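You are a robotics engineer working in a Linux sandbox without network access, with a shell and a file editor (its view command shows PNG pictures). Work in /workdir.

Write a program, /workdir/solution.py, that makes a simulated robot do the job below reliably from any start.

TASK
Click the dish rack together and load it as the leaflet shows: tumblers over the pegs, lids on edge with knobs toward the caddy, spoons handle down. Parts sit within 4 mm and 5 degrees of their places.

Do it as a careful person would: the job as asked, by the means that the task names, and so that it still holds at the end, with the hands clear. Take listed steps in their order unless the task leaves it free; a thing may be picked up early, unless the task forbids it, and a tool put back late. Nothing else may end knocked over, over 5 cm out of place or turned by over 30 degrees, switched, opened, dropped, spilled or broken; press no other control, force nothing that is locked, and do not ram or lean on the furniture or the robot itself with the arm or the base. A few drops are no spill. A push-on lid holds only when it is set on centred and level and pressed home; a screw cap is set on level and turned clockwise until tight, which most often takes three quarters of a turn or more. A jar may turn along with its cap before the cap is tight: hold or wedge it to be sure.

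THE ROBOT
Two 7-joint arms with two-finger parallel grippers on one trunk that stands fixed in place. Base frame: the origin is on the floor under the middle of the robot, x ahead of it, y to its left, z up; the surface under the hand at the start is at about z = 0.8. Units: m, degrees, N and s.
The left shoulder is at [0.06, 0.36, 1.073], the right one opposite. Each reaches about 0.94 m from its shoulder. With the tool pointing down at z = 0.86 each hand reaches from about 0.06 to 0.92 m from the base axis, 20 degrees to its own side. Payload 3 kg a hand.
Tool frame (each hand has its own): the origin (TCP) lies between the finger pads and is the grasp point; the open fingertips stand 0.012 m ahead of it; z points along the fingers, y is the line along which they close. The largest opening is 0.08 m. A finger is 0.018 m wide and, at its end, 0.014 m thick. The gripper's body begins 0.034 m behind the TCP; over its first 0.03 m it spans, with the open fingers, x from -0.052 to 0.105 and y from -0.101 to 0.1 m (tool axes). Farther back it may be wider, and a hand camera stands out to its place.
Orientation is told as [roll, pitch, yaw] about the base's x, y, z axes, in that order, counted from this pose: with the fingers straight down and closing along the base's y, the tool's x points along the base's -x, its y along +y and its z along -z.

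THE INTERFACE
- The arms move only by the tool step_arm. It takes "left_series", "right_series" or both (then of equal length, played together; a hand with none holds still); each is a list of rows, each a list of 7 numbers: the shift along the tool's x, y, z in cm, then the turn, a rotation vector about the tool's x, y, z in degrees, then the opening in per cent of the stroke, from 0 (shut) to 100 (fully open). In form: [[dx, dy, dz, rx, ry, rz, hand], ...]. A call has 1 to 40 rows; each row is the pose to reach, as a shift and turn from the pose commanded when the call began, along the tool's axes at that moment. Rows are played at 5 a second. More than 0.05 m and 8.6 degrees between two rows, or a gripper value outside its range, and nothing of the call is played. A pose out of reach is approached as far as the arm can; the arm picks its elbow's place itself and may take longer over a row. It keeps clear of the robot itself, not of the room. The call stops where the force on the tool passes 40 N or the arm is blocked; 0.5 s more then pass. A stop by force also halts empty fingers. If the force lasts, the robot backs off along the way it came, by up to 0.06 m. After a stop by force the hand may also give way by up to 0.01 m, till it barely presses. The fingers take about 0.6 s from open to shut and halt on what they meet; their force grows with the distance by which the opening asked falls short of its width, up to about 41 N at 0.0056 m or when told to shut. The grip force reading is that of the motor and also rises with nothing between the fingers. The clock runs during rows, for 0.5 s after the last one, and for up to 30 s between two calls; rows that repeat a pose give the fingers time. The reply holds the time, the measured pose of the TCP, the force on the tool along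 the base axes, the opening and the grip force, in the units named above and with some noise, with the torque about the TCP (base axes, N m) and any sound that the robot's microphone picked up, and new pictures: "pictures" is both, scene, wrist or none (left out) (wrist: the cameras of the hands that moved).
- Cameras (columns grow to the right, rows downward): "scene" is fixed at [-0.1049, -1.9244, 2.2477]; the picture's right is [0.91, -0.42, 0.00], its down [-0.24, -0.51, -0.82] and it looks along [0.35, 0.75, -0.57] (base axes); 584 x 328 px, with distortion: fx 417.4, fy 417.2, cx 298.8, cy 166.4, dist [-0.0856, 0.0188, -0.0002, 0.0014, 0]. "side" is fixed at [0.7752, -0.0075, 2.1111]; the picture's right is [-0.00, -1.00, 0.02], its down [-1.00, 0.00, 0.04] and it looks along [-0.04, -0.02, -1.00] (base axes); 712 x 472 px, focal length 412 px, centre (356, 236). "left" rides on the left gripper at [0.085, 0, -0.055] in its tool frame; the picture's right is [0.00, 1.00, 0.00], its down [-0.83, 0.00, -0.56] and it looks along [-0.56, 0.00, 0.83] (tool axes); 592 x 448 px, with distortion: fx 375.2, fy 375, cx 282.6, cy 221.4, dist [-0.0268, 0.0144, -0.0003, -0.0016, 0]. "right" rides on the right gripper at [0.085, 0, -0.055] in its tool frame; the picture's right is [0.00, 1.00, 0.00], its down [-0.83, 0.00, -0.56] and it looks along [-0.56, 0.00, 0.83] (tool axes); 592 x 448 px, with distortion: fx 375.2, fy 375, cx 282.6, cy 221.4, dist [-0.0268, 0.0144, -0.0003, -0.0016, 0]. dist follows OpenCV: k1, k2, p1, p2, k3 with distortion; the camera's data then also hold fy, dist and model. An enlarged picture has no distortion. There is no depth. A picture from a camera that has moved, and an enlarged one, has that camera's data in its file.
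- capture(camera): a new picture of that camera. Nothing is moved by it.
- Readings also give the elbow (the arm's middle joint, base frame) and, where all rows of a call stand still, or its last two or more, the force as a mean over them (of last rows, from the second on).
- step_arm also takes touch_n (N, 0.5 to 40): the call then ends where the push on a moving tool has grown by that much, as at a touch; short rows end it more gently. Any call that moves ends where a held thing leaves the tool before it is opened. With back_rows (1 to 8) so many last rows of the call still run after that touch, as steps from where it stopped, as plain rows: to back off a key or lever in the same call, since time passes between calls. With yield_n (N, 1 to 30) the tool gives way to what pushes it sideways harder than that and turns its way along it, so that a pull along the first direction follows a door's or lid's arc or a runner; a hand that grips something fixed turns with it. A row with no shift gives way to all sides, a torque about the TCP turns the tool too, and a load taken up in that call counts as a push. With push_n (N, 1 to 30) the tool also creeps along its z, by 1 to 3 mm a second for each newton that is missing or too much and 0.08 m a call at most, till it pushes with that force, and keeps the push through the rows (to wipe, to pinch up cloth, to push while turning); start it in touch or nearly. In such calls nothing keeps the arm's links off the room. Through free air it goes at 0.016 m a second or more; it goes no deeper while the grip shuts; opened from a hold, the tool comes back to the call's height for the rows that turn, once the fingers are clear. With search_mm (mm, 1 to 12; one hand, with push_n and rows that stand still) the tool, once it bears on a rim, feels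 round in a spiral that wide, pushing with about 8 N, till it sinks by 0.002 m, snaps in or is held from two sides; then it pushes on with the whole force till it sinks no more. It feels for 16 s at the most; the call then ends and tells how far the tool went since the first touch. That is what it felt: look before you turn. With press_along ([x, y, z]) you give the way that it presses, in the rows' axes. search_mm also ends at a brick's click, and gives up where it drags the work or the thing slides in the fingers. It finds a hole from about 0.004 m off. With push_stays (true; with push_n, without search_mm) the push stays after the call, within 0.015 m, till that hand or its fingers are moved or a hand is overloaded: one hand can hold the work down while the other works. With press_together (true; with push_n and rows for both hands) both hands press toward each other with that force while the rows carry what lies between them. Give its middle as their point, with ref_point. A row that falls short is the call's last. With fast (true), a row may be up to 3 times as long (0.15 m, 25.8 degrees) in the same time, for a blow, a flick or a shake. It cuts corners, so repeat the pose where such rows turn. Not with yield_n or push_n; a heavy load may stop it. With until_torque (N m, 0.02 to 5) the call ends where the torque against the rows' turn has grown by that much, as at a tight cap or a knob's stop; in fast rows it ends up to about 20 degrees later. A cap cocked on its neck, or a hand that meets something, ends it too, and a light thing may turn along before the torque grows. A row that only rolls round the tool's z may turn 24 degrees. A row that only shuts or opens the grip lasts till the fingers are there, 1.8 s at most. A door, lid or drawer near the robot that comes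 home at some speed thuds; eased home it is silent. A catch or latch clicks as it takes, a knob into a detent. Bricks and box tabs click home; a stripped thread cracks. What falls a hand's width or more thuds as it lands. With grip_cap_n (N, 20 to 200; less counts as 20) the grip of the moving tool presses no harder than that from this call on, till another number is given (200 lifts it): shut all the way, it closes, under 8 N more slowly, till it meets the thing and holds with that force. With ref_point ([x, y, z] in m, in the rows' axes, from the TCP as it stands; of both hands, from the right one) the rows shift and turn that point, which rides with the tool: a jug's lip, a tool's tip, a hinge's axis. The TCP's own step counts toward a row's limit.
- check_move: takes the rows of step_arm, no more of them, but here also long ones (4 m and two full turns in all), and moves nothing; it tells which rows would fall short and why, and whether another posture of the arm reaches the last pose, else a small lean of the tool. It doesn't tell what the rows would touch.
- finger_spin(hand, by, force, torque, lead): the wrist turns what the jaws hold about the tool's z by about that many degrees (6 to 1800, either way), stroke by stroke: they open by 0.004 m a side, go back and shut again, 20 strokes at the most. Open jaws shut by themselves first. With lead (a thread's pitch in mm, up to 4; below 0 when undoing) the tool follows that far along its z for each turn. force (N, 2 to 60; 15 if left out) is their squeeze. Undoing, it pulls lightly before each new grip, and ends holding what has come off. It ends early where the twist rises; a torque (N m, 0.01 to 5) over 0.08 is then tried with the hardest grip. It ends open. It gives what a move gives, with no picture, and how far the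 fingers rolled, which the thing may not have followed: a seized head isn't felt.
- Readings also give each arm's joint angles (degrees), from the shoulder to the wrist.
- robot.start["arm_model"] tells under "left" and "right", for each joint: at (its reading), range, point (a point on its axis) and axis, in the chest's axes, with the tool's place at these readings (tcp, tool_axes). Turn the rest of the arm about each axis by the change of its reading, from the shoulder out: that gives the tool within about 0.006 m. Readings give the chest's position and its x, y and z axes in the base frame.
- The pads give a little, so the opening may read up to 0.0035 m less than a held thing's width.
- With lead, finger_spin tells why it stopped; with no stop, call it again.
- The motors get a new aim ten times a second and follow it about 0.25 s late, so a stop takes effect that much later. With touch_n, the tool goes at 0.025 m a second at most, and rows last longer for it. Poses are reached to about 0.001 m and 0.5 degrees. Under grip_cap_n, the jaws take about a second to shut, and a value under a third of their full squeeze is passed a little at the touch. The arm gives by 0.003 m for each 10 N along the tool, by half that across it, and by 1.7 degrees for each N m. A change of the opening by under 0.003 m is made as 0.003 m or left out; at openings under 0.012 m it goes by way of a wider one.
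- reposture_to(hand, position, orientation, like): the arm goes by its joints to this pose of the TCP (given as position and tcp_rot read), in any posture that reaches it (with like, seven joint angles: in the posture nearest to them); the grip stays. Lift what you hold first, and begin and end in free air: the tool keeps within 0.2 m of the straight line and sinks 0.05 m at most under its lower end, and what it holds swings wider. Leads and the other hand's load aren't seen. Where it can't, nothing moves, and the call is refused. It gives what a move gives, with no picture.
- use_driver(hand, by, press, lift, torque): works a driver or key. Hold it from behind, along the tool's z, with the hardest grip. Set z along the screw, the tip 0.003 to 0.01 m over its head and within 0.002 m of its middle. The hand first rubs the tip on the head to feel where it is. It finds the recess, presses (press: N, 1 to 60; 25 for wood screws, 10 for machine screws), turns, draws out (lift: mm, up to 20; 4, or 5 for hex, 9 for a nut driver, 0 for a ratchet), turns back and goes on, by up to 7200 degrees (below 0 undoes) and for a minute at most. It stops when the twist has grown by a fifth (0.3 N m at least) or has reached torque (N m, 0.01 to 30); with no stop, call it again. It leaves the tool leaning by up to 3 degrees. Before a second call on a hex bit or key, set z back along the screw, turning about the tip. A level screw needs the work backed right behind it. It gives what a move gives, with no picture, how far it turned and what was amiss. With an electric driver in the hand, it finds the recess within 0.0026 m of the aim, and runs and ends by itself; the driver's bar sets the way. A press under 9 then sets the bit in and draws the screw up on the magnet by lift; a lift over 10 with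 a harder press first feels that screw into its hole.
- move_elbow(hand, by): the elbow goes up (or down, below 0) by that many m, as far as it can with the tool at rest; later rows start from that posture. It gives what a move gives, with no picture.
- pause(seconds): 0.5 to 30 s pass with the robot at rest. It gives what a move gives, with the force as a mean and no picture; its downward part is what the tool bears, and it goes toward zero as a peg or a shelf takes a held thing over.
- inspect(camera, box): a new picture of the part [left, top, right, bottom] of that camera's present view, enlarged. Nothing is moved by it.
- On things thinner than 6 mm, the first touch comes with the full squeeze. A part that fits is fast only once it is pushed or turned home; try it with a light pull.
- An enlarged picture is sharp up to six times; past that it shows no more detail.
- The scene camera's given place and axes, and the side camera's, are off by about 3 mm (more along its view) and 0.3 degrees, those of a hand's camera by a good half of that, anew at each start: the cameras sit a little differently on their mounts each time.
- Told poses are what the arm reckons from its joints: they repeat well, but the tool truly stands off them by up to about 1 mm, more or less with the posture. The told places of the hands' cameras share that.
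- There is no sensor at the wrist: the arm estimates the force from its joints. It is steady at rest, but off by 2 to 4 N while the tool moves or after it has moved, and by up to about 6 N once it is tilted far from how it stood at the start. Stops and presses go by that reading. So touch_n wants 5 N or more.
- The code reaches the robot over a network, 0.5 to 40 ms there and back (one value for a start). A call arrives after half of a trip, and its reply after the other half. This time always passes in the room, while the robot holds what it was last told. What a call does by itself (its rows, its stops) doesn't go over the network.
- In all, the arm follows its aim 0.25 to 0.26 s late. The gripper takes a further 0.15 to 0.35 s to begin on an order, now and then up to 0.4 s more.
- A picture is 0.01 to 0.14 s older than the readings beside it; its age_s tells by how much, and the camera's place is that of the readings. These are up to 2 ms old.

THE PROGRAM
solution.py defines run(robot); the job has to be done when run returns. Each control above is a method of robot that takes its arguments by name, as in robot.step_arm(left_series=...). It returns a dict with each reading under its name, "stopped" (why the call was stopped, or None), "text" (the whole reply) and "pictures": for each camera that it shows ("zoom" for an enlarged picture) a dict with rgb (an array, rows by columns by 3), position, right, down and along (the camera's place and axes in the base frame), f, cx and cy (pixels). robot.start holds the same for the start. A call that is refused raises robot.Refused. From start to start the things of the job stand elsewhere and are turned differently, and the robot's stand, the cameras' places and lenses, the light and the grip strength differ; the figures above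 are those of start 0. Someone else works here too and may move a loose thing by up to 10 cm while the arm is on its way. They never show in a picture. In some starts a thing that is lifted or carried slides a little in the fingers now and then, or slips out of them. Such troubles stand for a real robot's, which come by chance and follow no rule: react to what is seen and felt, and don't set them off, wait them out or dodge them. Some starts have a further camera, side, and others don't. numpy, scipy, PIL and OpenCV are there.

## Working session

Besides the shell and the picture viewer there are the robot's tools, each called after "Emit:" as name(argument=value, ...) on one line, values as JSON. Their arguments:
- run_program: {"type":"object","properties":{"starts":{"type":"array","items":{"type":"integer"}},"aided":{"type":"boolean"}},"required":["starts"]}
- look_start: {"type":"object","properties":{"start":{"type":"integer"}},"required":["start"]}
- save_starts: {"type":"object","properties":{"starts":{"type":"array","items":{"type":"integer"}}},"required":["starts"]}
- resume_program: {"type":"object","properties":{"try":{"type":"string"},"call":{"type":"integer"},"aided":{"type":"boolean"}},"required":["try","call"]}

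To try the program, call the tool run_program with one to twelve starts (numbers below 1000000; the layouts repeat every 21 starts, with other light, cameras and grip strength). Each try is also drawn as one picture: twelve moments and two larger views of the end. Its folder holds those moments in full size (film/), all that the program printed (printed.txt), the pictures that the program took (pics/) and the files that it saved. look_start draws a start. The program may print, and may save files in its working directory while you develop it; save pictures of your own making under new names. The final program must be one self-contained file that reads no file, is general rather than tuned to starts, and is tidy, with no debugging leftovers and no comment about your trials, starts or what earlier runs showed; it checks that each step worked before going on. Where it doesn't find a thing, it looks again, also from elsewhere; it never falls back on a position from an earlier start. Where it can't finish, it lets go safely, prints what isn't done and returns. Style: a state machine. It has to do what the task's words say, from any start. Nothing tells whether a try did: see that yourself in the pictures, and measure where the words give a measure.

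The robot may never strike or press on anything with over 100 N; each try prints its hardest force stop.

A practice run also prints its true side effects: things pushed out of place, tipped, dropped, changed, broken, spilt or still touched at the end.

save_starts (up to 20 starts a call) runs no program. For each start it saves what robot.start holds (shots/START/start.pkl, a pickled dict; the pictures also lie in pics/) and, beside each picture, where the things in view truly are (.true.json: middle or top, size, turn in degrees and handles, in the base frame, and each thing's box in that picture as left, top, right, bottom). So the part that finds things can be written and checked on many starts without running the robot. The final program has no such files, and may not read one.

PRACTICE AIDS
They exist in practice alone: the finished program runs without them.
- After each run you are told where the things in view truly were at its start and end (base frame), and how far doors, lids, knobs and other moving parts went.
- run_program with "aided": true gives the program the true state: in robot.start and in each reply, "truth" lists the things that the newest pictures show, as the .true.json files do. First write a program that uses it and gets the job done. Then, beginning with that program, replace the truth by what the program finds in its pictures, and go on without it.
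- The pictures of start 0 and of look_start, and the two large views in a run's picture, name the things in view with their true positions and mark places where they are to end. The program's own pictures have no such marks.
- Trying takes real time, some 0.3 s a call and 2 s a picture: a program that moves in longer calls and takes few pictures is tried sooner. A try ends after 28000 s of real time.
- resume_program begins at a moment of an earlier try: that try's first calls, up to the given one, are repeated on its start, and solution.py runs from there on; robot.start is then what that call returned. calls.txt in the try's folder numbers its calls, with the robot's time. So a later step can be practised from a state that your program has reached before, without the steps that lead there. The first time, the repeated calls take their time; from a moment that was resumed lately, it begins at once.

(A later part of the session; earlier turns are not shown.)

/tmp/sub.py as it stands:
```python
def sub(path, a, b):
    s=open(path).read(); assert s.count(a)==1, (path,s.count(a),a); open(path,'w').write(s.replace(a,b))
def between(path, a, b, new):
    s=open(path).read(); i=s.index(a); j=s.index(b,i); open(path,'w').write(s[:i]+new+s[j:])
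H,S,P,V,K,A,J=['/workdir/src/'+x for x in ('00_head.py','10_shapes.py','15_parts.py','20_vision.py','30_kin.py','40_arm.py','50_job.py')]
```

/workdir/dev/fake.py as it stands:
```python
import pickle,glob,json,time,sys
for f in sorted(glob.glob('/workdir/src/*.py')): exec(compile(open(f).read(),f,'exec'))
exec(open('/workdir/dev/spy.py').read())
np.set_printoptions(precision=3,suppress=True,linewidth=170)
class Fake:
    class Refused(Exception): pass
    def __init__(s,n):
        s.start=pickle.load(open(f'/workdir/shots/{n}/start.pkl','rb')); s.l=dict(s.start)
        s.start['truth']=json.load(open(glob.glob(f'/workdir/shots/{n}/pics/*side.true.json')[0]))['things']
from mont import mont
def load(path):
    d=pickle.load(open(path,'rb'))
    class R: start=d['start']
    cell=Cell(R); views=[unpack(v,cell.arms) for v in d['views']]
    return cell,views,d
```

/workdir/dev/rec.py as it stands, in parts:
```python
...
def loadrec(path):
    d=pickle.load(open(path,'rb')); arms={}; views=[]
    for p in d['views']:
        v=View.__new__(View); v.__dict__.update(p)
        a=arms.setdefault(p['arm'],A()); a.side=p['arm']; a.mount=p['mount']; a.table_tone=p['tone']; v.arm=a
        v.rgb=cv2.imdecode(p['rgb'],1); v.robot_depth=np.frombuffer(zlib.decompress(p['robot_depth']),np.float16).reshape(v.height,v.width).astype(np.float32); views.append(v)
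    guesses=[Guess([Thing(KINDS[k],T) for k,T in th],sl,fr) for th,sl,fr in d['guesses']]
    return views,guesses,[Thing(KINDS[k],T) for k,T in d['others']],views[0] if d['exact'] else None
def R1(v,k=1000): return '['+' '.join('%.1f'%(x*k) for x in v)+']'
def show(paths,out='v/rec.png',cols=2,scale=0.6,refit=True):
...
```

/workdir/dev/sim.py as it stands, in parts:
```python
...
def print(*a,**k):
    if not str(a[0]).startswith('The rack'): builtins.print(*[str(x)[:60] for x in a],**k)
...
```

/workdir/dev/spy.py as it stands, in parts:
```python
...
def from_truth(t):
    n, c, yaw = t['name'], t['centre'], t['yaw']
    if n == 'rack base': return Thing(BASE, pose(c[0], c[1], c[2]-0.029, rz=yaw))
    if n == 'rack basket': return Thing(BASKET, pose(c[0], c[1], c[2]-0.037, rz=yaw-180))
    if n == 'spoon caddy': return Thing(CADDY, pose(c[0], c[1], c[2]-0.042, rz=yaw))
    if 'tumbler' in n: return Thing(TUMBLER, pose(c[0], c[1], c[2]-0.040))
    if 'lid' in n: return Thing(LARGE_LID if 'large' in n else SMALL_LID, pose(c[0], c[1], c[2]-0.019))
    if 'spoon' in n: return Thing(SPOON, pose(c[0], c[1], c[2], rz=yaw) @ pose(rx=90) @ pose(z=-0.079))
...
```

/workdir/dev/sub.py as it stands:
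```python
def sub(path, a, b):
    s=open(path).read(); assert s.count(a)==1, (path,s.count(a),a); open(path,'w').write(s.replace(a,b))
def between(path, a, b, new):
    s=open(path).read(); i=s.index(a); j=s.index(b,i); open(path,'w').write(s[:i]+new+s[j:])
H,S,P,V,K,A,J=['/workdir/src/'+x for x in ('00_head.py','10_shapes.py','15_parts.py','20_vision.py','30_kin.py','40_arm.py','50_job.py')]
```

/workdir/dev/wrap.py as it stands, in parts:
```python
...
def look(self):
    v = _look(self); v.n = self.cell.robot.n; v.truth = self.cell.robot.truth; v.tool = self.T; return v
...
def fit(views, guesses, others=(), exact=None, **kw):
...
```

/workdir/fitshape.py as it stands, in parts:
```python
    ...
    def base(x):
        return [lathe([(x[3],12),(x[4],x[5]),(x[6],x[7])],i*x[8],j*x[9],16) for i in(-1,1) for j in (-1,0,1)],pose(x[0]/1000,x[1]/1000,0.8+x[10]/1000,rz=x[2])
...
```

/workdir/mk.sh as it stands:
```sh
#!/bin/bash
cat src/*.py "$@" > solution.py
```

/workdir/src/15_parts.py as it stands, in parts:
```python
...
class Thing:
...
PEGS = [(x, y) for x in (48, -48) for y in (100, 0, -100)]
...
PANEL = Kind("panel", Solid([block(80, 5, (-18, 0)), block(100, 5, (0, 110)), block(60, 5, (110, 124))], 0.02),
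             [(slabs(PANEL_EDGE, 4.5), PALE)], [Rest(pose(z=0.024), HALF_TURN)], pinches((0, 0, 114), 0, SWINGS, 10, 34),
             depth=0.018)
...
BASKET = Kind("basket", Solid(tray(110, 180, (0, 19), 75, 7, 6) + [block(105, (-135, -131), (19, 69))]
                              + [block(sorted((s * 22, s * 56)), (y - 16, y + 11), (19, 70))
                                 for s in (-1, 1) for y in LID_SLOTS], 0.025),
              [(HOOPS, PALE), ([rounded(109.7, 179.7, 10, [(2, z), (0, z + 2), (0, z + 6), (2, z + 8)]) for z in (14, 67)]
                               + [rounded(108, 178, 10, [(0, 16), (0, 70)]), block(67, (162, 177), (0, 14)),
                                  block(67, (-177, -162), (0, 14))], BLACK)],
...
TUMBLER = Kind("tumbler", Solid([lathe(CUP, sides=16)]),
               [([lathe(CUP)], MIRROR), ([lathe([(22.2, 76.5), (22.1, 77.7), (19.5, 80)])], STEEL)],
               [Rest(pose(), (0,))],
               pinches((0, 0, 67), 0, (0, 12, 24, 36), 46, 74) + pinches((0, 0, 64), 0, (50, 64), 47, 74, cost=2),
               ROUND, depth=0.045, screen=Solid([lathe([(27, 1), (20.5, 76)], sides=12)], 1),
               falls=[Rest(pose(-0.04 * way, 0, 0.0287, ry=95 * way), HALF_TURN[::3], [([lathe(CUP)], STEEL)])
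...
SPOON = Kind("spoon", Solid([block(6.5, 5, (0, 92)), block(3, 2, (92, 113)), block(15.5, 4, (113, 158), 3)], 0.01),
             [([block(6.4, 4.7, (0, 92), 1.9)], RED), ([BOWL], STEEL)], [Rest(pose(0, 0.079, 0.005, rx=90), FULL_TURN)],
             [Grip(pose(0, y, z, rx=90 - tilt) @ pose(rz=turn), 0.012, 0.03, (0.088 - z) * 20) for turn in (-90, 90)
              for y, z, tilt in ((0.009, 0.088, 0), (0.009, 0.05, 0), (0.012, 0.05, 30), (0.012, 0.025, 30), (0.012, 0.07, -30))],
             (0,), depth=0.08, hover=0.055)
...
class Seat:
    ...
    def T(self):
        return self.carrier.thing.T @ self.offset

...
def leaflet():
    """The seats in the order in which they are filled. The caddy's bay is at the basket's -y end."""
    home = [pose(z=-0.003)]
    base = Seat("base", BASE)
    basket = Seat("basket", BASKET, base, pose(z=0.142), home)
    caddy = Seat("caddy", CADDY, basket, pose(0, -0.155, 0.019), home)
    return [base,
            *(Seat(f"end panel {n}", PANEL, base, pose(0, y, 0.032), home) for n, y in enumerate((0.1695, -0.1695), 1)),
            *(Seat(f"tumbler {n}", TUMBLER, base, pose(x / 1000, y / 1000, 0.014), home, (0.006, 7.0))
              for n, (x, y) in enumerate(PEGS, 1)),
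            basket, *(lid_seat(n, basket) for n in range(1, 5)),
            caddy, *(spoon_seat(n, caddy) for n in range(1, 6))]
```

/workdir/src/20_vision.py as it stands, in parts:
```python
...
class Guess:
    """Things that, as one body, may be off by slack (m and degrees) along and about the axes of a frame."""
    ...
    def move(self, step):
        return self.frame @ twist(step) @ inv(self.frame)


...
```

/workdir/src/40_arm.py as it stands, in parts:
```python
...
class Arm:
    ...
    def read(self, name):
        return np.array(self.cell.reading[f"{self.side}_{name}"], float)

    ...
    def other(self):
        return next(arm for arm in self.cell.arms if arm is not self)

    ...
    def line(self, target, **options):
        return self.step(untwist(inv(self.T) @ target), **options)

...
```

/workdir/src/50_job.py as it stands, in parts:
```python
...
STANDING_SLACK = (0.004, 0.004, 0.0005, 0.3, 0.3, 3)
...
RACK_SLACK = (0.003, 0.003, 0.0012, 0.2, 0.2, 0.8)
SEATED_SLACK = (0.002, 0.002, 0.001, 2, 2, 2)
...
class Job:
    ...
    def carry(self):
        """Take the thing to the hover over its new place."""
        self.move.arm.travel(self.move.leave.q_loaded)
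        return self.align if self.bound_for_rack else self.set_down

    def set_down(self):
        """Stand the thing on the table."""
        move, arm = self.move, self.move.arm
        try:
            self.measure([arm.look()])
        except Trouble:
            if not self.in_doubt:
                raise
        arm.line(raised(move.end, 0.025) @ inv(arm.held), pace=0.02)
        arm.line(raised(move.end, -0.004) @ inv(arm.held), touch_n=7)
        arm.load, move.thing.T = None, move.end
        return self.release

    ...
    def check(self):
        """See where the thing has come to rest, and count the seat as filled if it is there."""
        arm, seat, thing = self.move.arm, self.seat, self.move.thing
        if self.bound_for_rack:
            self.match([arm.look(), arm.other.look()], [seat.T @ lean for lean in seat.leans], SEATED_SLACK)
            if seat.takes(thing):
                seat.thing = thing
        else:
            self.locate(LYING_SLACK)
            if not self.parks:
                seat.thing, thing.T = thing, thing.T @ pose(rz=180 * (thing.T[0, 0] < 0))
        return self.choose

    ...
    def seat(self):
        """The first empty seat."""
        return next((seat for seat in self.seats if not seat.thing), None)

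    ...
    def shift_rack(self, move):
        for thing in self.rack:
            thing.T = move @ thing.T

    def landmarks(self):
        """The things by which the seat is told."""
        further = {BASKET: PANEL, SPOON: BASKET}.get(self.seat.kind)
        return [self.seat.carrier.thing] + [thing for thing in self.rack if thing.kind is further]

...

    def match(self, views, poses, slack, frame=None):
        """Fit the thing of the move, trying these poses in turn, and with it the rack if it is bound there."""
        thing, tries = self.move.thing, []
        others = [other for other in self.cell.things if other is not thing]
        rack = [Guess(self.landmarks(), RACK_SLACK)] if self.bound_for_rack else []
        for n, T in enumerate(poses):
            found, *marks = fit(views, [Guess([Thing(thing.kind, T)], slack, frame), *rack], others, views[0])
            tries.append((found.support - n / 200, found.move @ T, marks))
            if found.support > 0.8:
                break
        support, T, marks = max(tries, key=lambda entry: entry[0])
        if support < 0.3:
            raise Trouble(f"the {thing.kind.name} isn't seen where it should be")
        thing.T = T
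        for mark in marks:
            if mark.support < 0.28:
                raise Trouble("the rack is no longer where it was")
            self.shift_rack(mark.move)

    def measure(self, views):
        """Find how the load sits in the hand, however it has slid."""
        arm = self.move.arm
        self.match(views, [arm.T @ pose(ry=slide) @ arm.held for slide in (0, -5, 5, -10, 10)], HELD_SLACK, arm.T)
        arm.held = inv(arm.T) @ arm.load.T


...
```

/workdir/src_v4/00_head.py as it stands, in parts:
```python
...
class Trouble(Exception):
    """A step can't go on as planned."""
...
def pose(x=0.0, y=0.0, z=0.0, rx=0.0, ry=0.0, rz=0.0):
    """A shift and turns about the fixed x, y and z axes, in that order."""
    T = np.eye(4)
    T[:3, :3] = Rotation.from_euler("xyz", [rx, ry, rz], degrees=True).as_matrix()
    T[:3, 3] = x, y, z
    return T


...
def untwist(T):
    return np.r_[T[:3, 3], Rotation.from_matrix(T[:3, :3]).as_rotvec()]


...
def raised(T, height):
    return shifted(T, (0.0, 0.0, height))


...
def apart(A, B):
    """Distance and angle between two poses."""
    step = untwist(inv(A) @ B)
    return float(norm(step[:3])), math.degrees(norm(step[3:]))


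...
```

```bash
cd /workdir && cat > dev/e23.py <<'EOF'
exec(open('/workdir/dev/rec.py').read().split("if __name__")[0])
res={}
for r in ('028_start3','028_start16','028_start17','028_start9','028_start11','028_start13','028_start15','028_start18'):
    true={}
    for p in sorted(glob.glob(f'runs/{r}/rec/0*_[ac]*.pkl')):
        t=pickle.load(open(p,'rb'))['views'][-1]['truth']; b=[x for x in t if x['name']=='rack base']
        if not b or 'spoon' in p: continue
        B=from_truth(b[0]).T; B=B@pose(rz=180*(B[0,0]<0))
        for x in t:
            c=carry(inv(B),x['centre'])*1000; k=int(np.argmin([norm(c[:2]-q) for q in PEGS]))
            if 'tumbler' in x['name'] and norm(c[:2]-PEGS[k])<20 and c[2]<60: true[k]=c[:2]
    for p in sorted(glob.glob(f'runs/{r}/rec/0*_check_tumbler.pkl')):
        views,gs,others,exact=loadrec(p); th=gs[0].things[0]; base=gs[1].things[0]; pan=[o for o in others if o.kind is PANEL]; tum=[o for o in others if o.kind is TUMBLER and o.T[2,3]>0.81]
        for name,sl,marks in (('old',SEATED_SLACK,[base]),('level',(0.003,0.003,0.001,0.3,0.3,1),[base]),('level+pan',(0.003,0.003,0.001,0.3,0.3,1),[base]+pan),('level+pan+tum',(0.003,0.003,0.001,0.3,0.3,1),[base]+pan+tum)):
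            m,b=fit(views,[Guess([th],sl),Guess(marks,RACK_SLACK)],others,exact)
            c=carry(inv(b.move@base.T)@m.move,th.middle)*1000; k=int(np.argmin([norm(c[:2]-q) for q in PEGS]))
            if k in true: res.setdefault(name,[]).append((k,*(c[:2]-true[k]),m.support,b.support))
for n,v in res.items():
    v=np.array(v); print(n,'rms',np.sqrt((v[:,1:3]**2).mean(0)),'max',np.abs(v[:,1:3]).max(0),'sup',v[:,3:].min(0),v[:,3:].mean(0),'t6',v[v[:,0]==5,2].round(1))
EOF
python dev/e23.py
```

```text
old rms [0.66  1.276] max [1.727 4.288] sup [0.55  0.662] [0.71  0.841] t6 [2.1 3.3 4.3 2.6 2.9 1.7 1.3 3. ]
level rms [0.535 1.029] max [1.088 3.04 ] sup [0.549 0.663] [0.7   0.841] t6 [1.  2.6 1.8 2.3 2.5 1.3 0.7 3. ]
level+pan rms [0.582 0.558] max [1.595 1.207] sup [0.543 0.689] [0.713 0.776] t6 [ 0.3  0.5  0.1  0.5  0.4 -0.5 -1.1 -0.1]
level+pan+tum rms [0.574 0.584] max [1.599 1.342] sup [0.543 0.646] [0.716 0.715] t6 [ 0.2  0.5  0.1  0.6  0.2 -0.6  0.5  0.1]
```

```bash
cd /workdir && python - <<'EOF'
exec(open('/workdir/dev/sub.py').read())
sub(J,"further = {BASKET: PANEL, SPOON: BASKET}.get(self.seat.kind)","further = {TUMBLER: PANEL, BASKET: PANEL, SPOON: BASKET}.get(self.seat.kind)")
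sub(J,'''        for n, T in enumerate(poses):
            found, *marks = fit(views, [Guess([Thing(thing.kind, T)], slack, frame), *rack], others, views[0])
            tries.append((found.support - n / 200, found.move @ T, marks))
''','''        for T in poses:
            found, *marks = fit(views, [Guess([Thing(thing.kind, T)], slack, frame), *rack], others, views[0])
            tries.append((found.support - apart(poses[0], found.move @ T)[1] / 100, found.move @ T, marks))
''')
sub(J,'''            self.match([arm.look(), arm.other.look()], [seat.T @ lean for lean in seat.leans], SEATED_SLACK)''','''            self.match([arm.look(), arm.other.look()], [seat.T @ lean for lean in seat.leans],
                       STANDING_SLACK if seat.kind is TUMBLER else SEATED_SLACK)''')
sub(P,"home, (0.006, 7.0))","home)")
EOF
grep -B12 -A2 "rack is no longer" runs/028_start16/log.txt | cut -c1-200; grep -n "stopped in row" runs/028_start17/log.txt | grep -v "as much\|as muc" | cut -c1-260; grep -n "snap" runs/028_start*/log.txt | cut -c1-140
```

```text
  #344 t=491.2 r repo p=[0.7197, -0.342, 1.2144] r=[-0.2, -20.6, 79.9] F=[-2.2, -2.4, 1.0] w=0.0798
    fit@345 align basket [-0.7 0.6 -0.0] [1.7 -0.6 -0.4] s=0.57 n=52 | base [-1.1 -5.0 -0.5] [0.1 -0.0 0.3] s=0.51 n=42
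    fit@345 align basket [-0.6 0.6 -0.1] [1.7 4.3 -0.3] s=0.57 n=53 | base [-0.9 -4.7 -0.5] [0.1 -0.0 0.3] s=0.53 n=47
    fit@345 align basket [-0.7 0.6 -0.0] [1.6 -5.6 -0.5] s=0.56 n=51 | base [-1.2 -4.7 -0.5] [0.1 -0.0 0.2] s=0.48 n=37
    fit@345 align basket [0.2 0.6 -1.1] [1.6 7.3 -0.2] s=0.38 n=34 | base [0.3 -2.5 -0.1] [0.0 -0.0 0.7] s=0.53 n=47
    fit@345 align basket [-1.3 0.4 -1.4] [3.0 -6.5 -0.2] s=0.38 n=37 | base [-0.4 0.9 -0.1] [0.0 -0.0 0.2] s=0.84 n=70
  #347 t=493.9 l step p=[0.7608, 0.0612, 1.0289] r=[1.4, 16.2, 179.5] F=[-1.5, 0.7, -5.2] w=0.0057
    fit@348 align basket [-0.8 0.4 0.2] [1.1 0.6 0.4] s=0.76 n=72 | base [0.8 1.3 0.1] [-0.0 0.0 0.2] s=0.12 n=5
    fit@348 align basket [-0.8 0.4 0.2] [1.1 5.6 0.4] s=0.76 n=72 | base [-0.5 1.6 0.1] [-0.0 -0.0 0.1] s=0.13 n=7
    fit@348 align basket [-0.8 0.4 0.2] [1.1 -4.4 0.3] s=0.76 n=72 | base [-0.7 1.8 0.1] [-0.0 -0.0 0.0] s=0.17 n=10
    fit@348 align basket [-0.7 0.4 0.1] [1.0 10.5 0.4] s=0.72 n=64 | base [0.5 1.8 0.1] [-0.0 -0.0 0.3] s=0.17 n=7
    fit@348 align basket [-1.3 -0.1 -0.6] [0.2 -7.1 0.1] s=0.44 n=41 | base [1.1 1.5 0.3] [-0.0 -0.0 0.4] s=0.32 n=17
TROUBLE the rack is no longer where it was
STATE recover basket
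  #350 t=497.0 l step p=[0.7605, 0.061, 1.0792] r=[1.4, 16.2, 179.5] F=[-0.5, -0.1, -5.5] w=0.0057
42:  #44 t=82.9 r step p=[0.652, -0.0898, 0.8279] r=[-0.5, 0.4, 90.2] F=[-0.7, 0.2, -2.4] w=0.0048 stopped in row 1 (right hand): the force on the tool passed its limit at 40 N (the readings are from after the stop); the commanded pose is now the measured one
runs/028_start11/log.txt:80:  #74 t=119.2 l step p=[0.7617, 0.0679, 0.946] r=[0.3, 15.1, 179.8] F=[-4.6, 0.9, 20.7] w=0.0099 heard: snap
runs/028_start11/log.txt:121:  #107 t=157.7 r step p=[0.7605, -0.2681, 0.9464] r=[0.0, -0.3, -0.1] F=[-7.5, 1.5, 22.4] w=0.0099 heard: snap
runs/028_start12/log.txt:78:  #72 t=113.7 l step p=[0.7591, 0.1186, 0.9463] r=[-0.3, 0.0, 0.8] F=[-5.5, -0.6, 19.0] w=0.0101 heard: snap
runs/028_start12/log.txt:129:  #110 t=159.9 r step p=[0.7619, -0.2173, 0.9457] r=[0.0, -15.1, 0.8] F=[-4.7, 0.9, 22.4] w=0.0101 heard: snap
runs/028_start13/log.txt:88:  #76 t=121.3 l step p=[0.7615, 0.1386, 0.9463] r=[0.1, 0.3, 179.8] F=[-6.9, 0.5, 23.1] w=0.0099 heard: snap
runs/028_start13/log.txt:133:  #109 t=161.4 r step p=[0.7612, -0.1979, 0.9464] r=[0.0, -15.1, 0.2] F=[-5.5, 2.0, 19.2] w=0.0099 heard: snap
runs/028_start15/log.txt:78:  #73 t=114.2 l step p=[0.7587, 0.0292, 0.9465] r=[0.1, 15.6, -179.9] F=[-5.6, 3.1, 20.9] w=0.0099 heard: snap
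runs/028_start15/log.txt:118:  #106 t=151.3 r step p=[0.7579, -0.3076, 0.9465] r=[0.0, -0.2, 0.3] F=[-6.8, -1.1, 21.6] w=0.0099 heard: snap
runs/028_start16/log.txt:81:  #73 t=115.0 l step p=[0.7617, 0.0582, 0.9457] r=[0.3, 15.9, -180.0] F=[-6.2, 0.6, 18.6] w=0.0099 heard: snap
runs/028_start16/log.txt:124:  #105 t=151.5 r step p=[0.759, -0.2773, 0.9466] r=[-0.1, 0.1, 0.0] F=[-8.1, -0.4, 24.1] w=0.0099 heard: snap
runs/028_start17/log.txt:82:  #76 t=117.8 l step p=[0.7578, 0.0798, 0.9453] r=[0.0, 0.0, 0.1] F=[-6.3, 0.6, 22.2] w=0.0101 heard: snap
runs/028_start17/log.txt:130:  #114 t=166.4 r step p=[0.7589, -0.256, 0.9458] r=[0.0, 0.2, 0.2] F=[-5.9, 0.9, 20.1] w=0.0101 heard: snap
runs/028_start18/log.txt:101:  #104 t=155.5 l step p=[0.7709, 0.0581, 0.9451] r=[0.1, 15.1, -179.7] F=[-4.7, 4.7, 21.3] w=0.01 heard: snap
runs/028_start18/log.txt:143:  #137 t=193.2 r step p=[0.7734, -0.2778, 0.9455] r=[0.0, 0.4, 0.1] F=[-6.9, 0.4, 22.6] w=0.01 heard: snap
runs/028_start3/log.txt:81:  #75 t=119.8 l step p=[0.7599, 0.0683, 0.9449] r=[0.1, 15.6, 179.8] F=[-4.0, 1.9, 25.6] w=0.0101 heard: snap
runs/028_start3/log.txt:123:  #108 t=158.7 r step p=[0.761, -0.2683, 0.9464] r=[-0.2, 1.2, -0.1] F=[-4.8, 2.7, 22.8] w=0.0101 heard: snap
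runs/028_start5/log.txt:86:  #80 t=130.5 l step p=[0.7496, 0.1074, 0.9452] r=[-0.1, -0.2, 3.8] F=[-5.4, -0.8, 23.1] w=0.01 heard: snap
runs/028_start5/log.txt:132:  #115 t=171.4 r step p=[0.7702, -0.2279, 0.9461] r=[-0.1, -15.3, 4.1] F=[-8.1, 1.1, 21.0] w=0.01 heard: snap
runs/028_start8/log.txt:81:  #76 t=119.6 l step p=[0.7604, 0.0788, 0.946] r=[0.0, 15.4, -179.8] F=[-6.1, 2.0, 25.5] w=0.0101 heard: snap
runs/028_start8/log.txt:122:  #110 t=156.6 r step p=[0.7613, -0.2573, 0.9467] r=[-0.1, -0.5, 0.7] F=[-7.5, 0.6, 25.4] w=0.0101 heard: snap
runs/028_start9/log.txt:82:  #76 t=123.2 l step p=[0.7833, 0.0767, 0.9455] r=[0.0, 15.3, 176.1] F=[-6.1, -0.1, 24.6] w=0.0101 heard: snap
runs/028_start9/log.txt:122:  #109 t=161.2 r step p=[0.7584, -0.2574, 0.9461] r=[0.0, -0.2, -3.9] F=[-7.2, 0.3, 21.6] w=0.0101 heard: snap
```

```bash
cd /workdir && python - <<'EOF'
exec(open('/workdir/dev/rec.py').read().split("if __name__")[0])
views,gs,others,exact=loadrec(glob.glob('runs/028_start16/rec/0345*')[0])
def desc(ms): return ' | '.join(f'{R1(untwist(inv(g.frame)@m.move@g.frame)[:3])} {R1(untwist(inv(g.frame)@m.move@g.frame)[3:],57.3)} {m.support:.2f}' for g,m in zip(gs,ms))
for reach in (0.006,0.004,0.003,0.002):
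    t=time.time(); ms=fit(views,gs,others,exact,reach); print(reach,desc(ms),time.time()-t)
ms=fit(views,gs,others,exact); gs[0].things[0].T=ms[0].move@gs[0].things[0].T
for reach in (0.006,0.003): print(desc(fit(views,gs,others,exact,reach)))
show(glob.glob('runs/028_start16/rec/0345*'),scale=0.55)
EOF
```

```text
0.006 [-0.7 0.6 -0.0] [1.7 -0.6 -0.4] 0.57 | [-1.1 -5.0 -0.5] [0.1 -0.0 0.3] 0.51 0.31605005264282227
0.004 [-0.8 0.6 0.2] [1.3 -0.5 -0.4] 0.56 | [-1.0 -4.3 -0.5] [0.1 -0.0 0.3] 0.50 0.23344731330871582
0.003 [-0.8 0.6 0.1] [1.4 -0.6 -0.4] 0.53 | [-0.9 -4.5 -0.5] [0.1 -0.0 0.3] 0.49 0.24230074882507324
0.002 [-0.9 0.6 0.4] [1.0 -0.6 -0.4] 0.53 | [-0.8 -3.6 -0.5] [0.1 -0.0 0.3] 0.49 0.16271162033081055
[0.0 0.3 -0.3] [1.5 0.6 0.4] 0.72 | [-0.3 2.7 0.2] [-0.0 -0.0 0.2] 0.90
[-0.3 0.4 0.1] [1.2 0.6 0.4] 0.72 | [-0.6 1.6 0.3] [-0.0 -0.0 0.2] 0.88
```

View /workdir/v/rec.png

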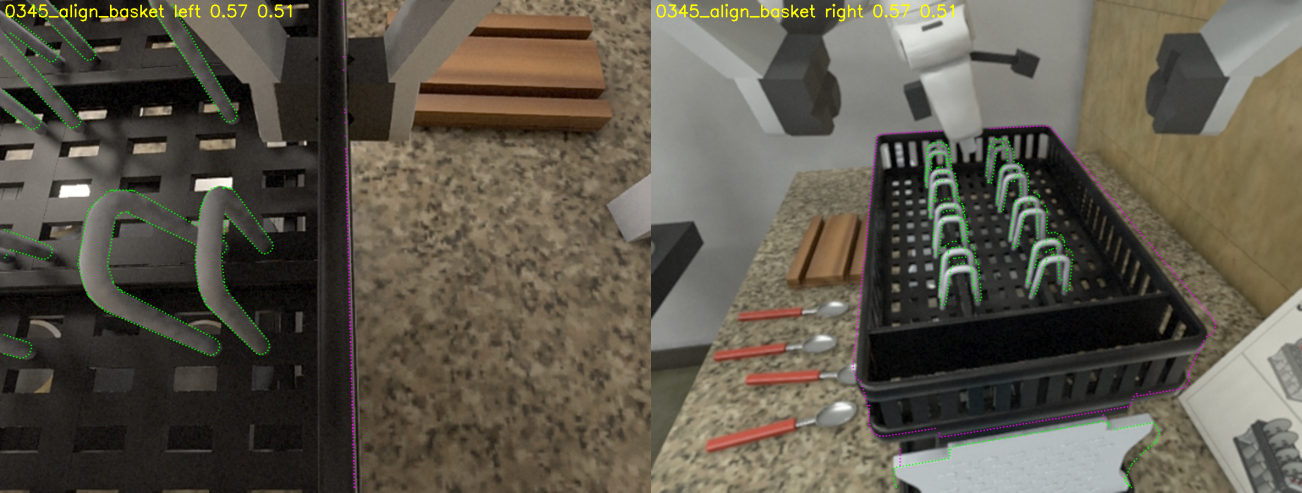

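```bash
cd /workdir && python - <<'EOF'
exec(open('/workdir/dev/sub.py').read())
between(J,'''    def match(self, views, poses, slack, frame=None):''','''    def measure(self, views):''','''    def match(self, views, poses, slack, frame=None):
        """Fit the thing of the move, trying these poses in turn, and with it the rack if it is bound there."""
        thing, tries = self.move.thing, []
        others = [other for other in self.cell.things if other is not thing]
        rack = [Guess(self.landmarks(), RACK_SLACK)] if self.bound_for_rack else []

        def attempt(T):
            found, *marks = fit(views, [Guess([Thing(thing.kind, T)], slack, frame), *rack], others, views[0])
            T = found.move @ T
            merit = found.support + sum(mark.support for mark in marks) / 3 - apart(poses[0], T)[1] / 100
            tries.append((-merit, len(tries), T, found.support, marks))
            return found.support > 0.8

        if not any(attempt(T) for T in poses):
            attempt(min(tries)[2])
        *_, T, support, marks = min(tries)
        if support < 0.3:
            raise Trouble(f"the {thing.kind.name} isn't seen where it should be")
        thing.T = T
        for mark in marks:
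            if mark.support < 0.28:
                raise Trouble("the rack is no longer where it was")
            self.shift_rack(mark.move)

''')
sub(J,'''        arm.line(raised(move.end, -0.004) @ inv(arm.held), touch_n=7)''','''        arm.line(raised(move.end, -0.004) @ inv(arm.held), pace=0.003, touch_n=7)''')
EOF
./mk.sh dev/wrap.py
```

```text
(no output)
```

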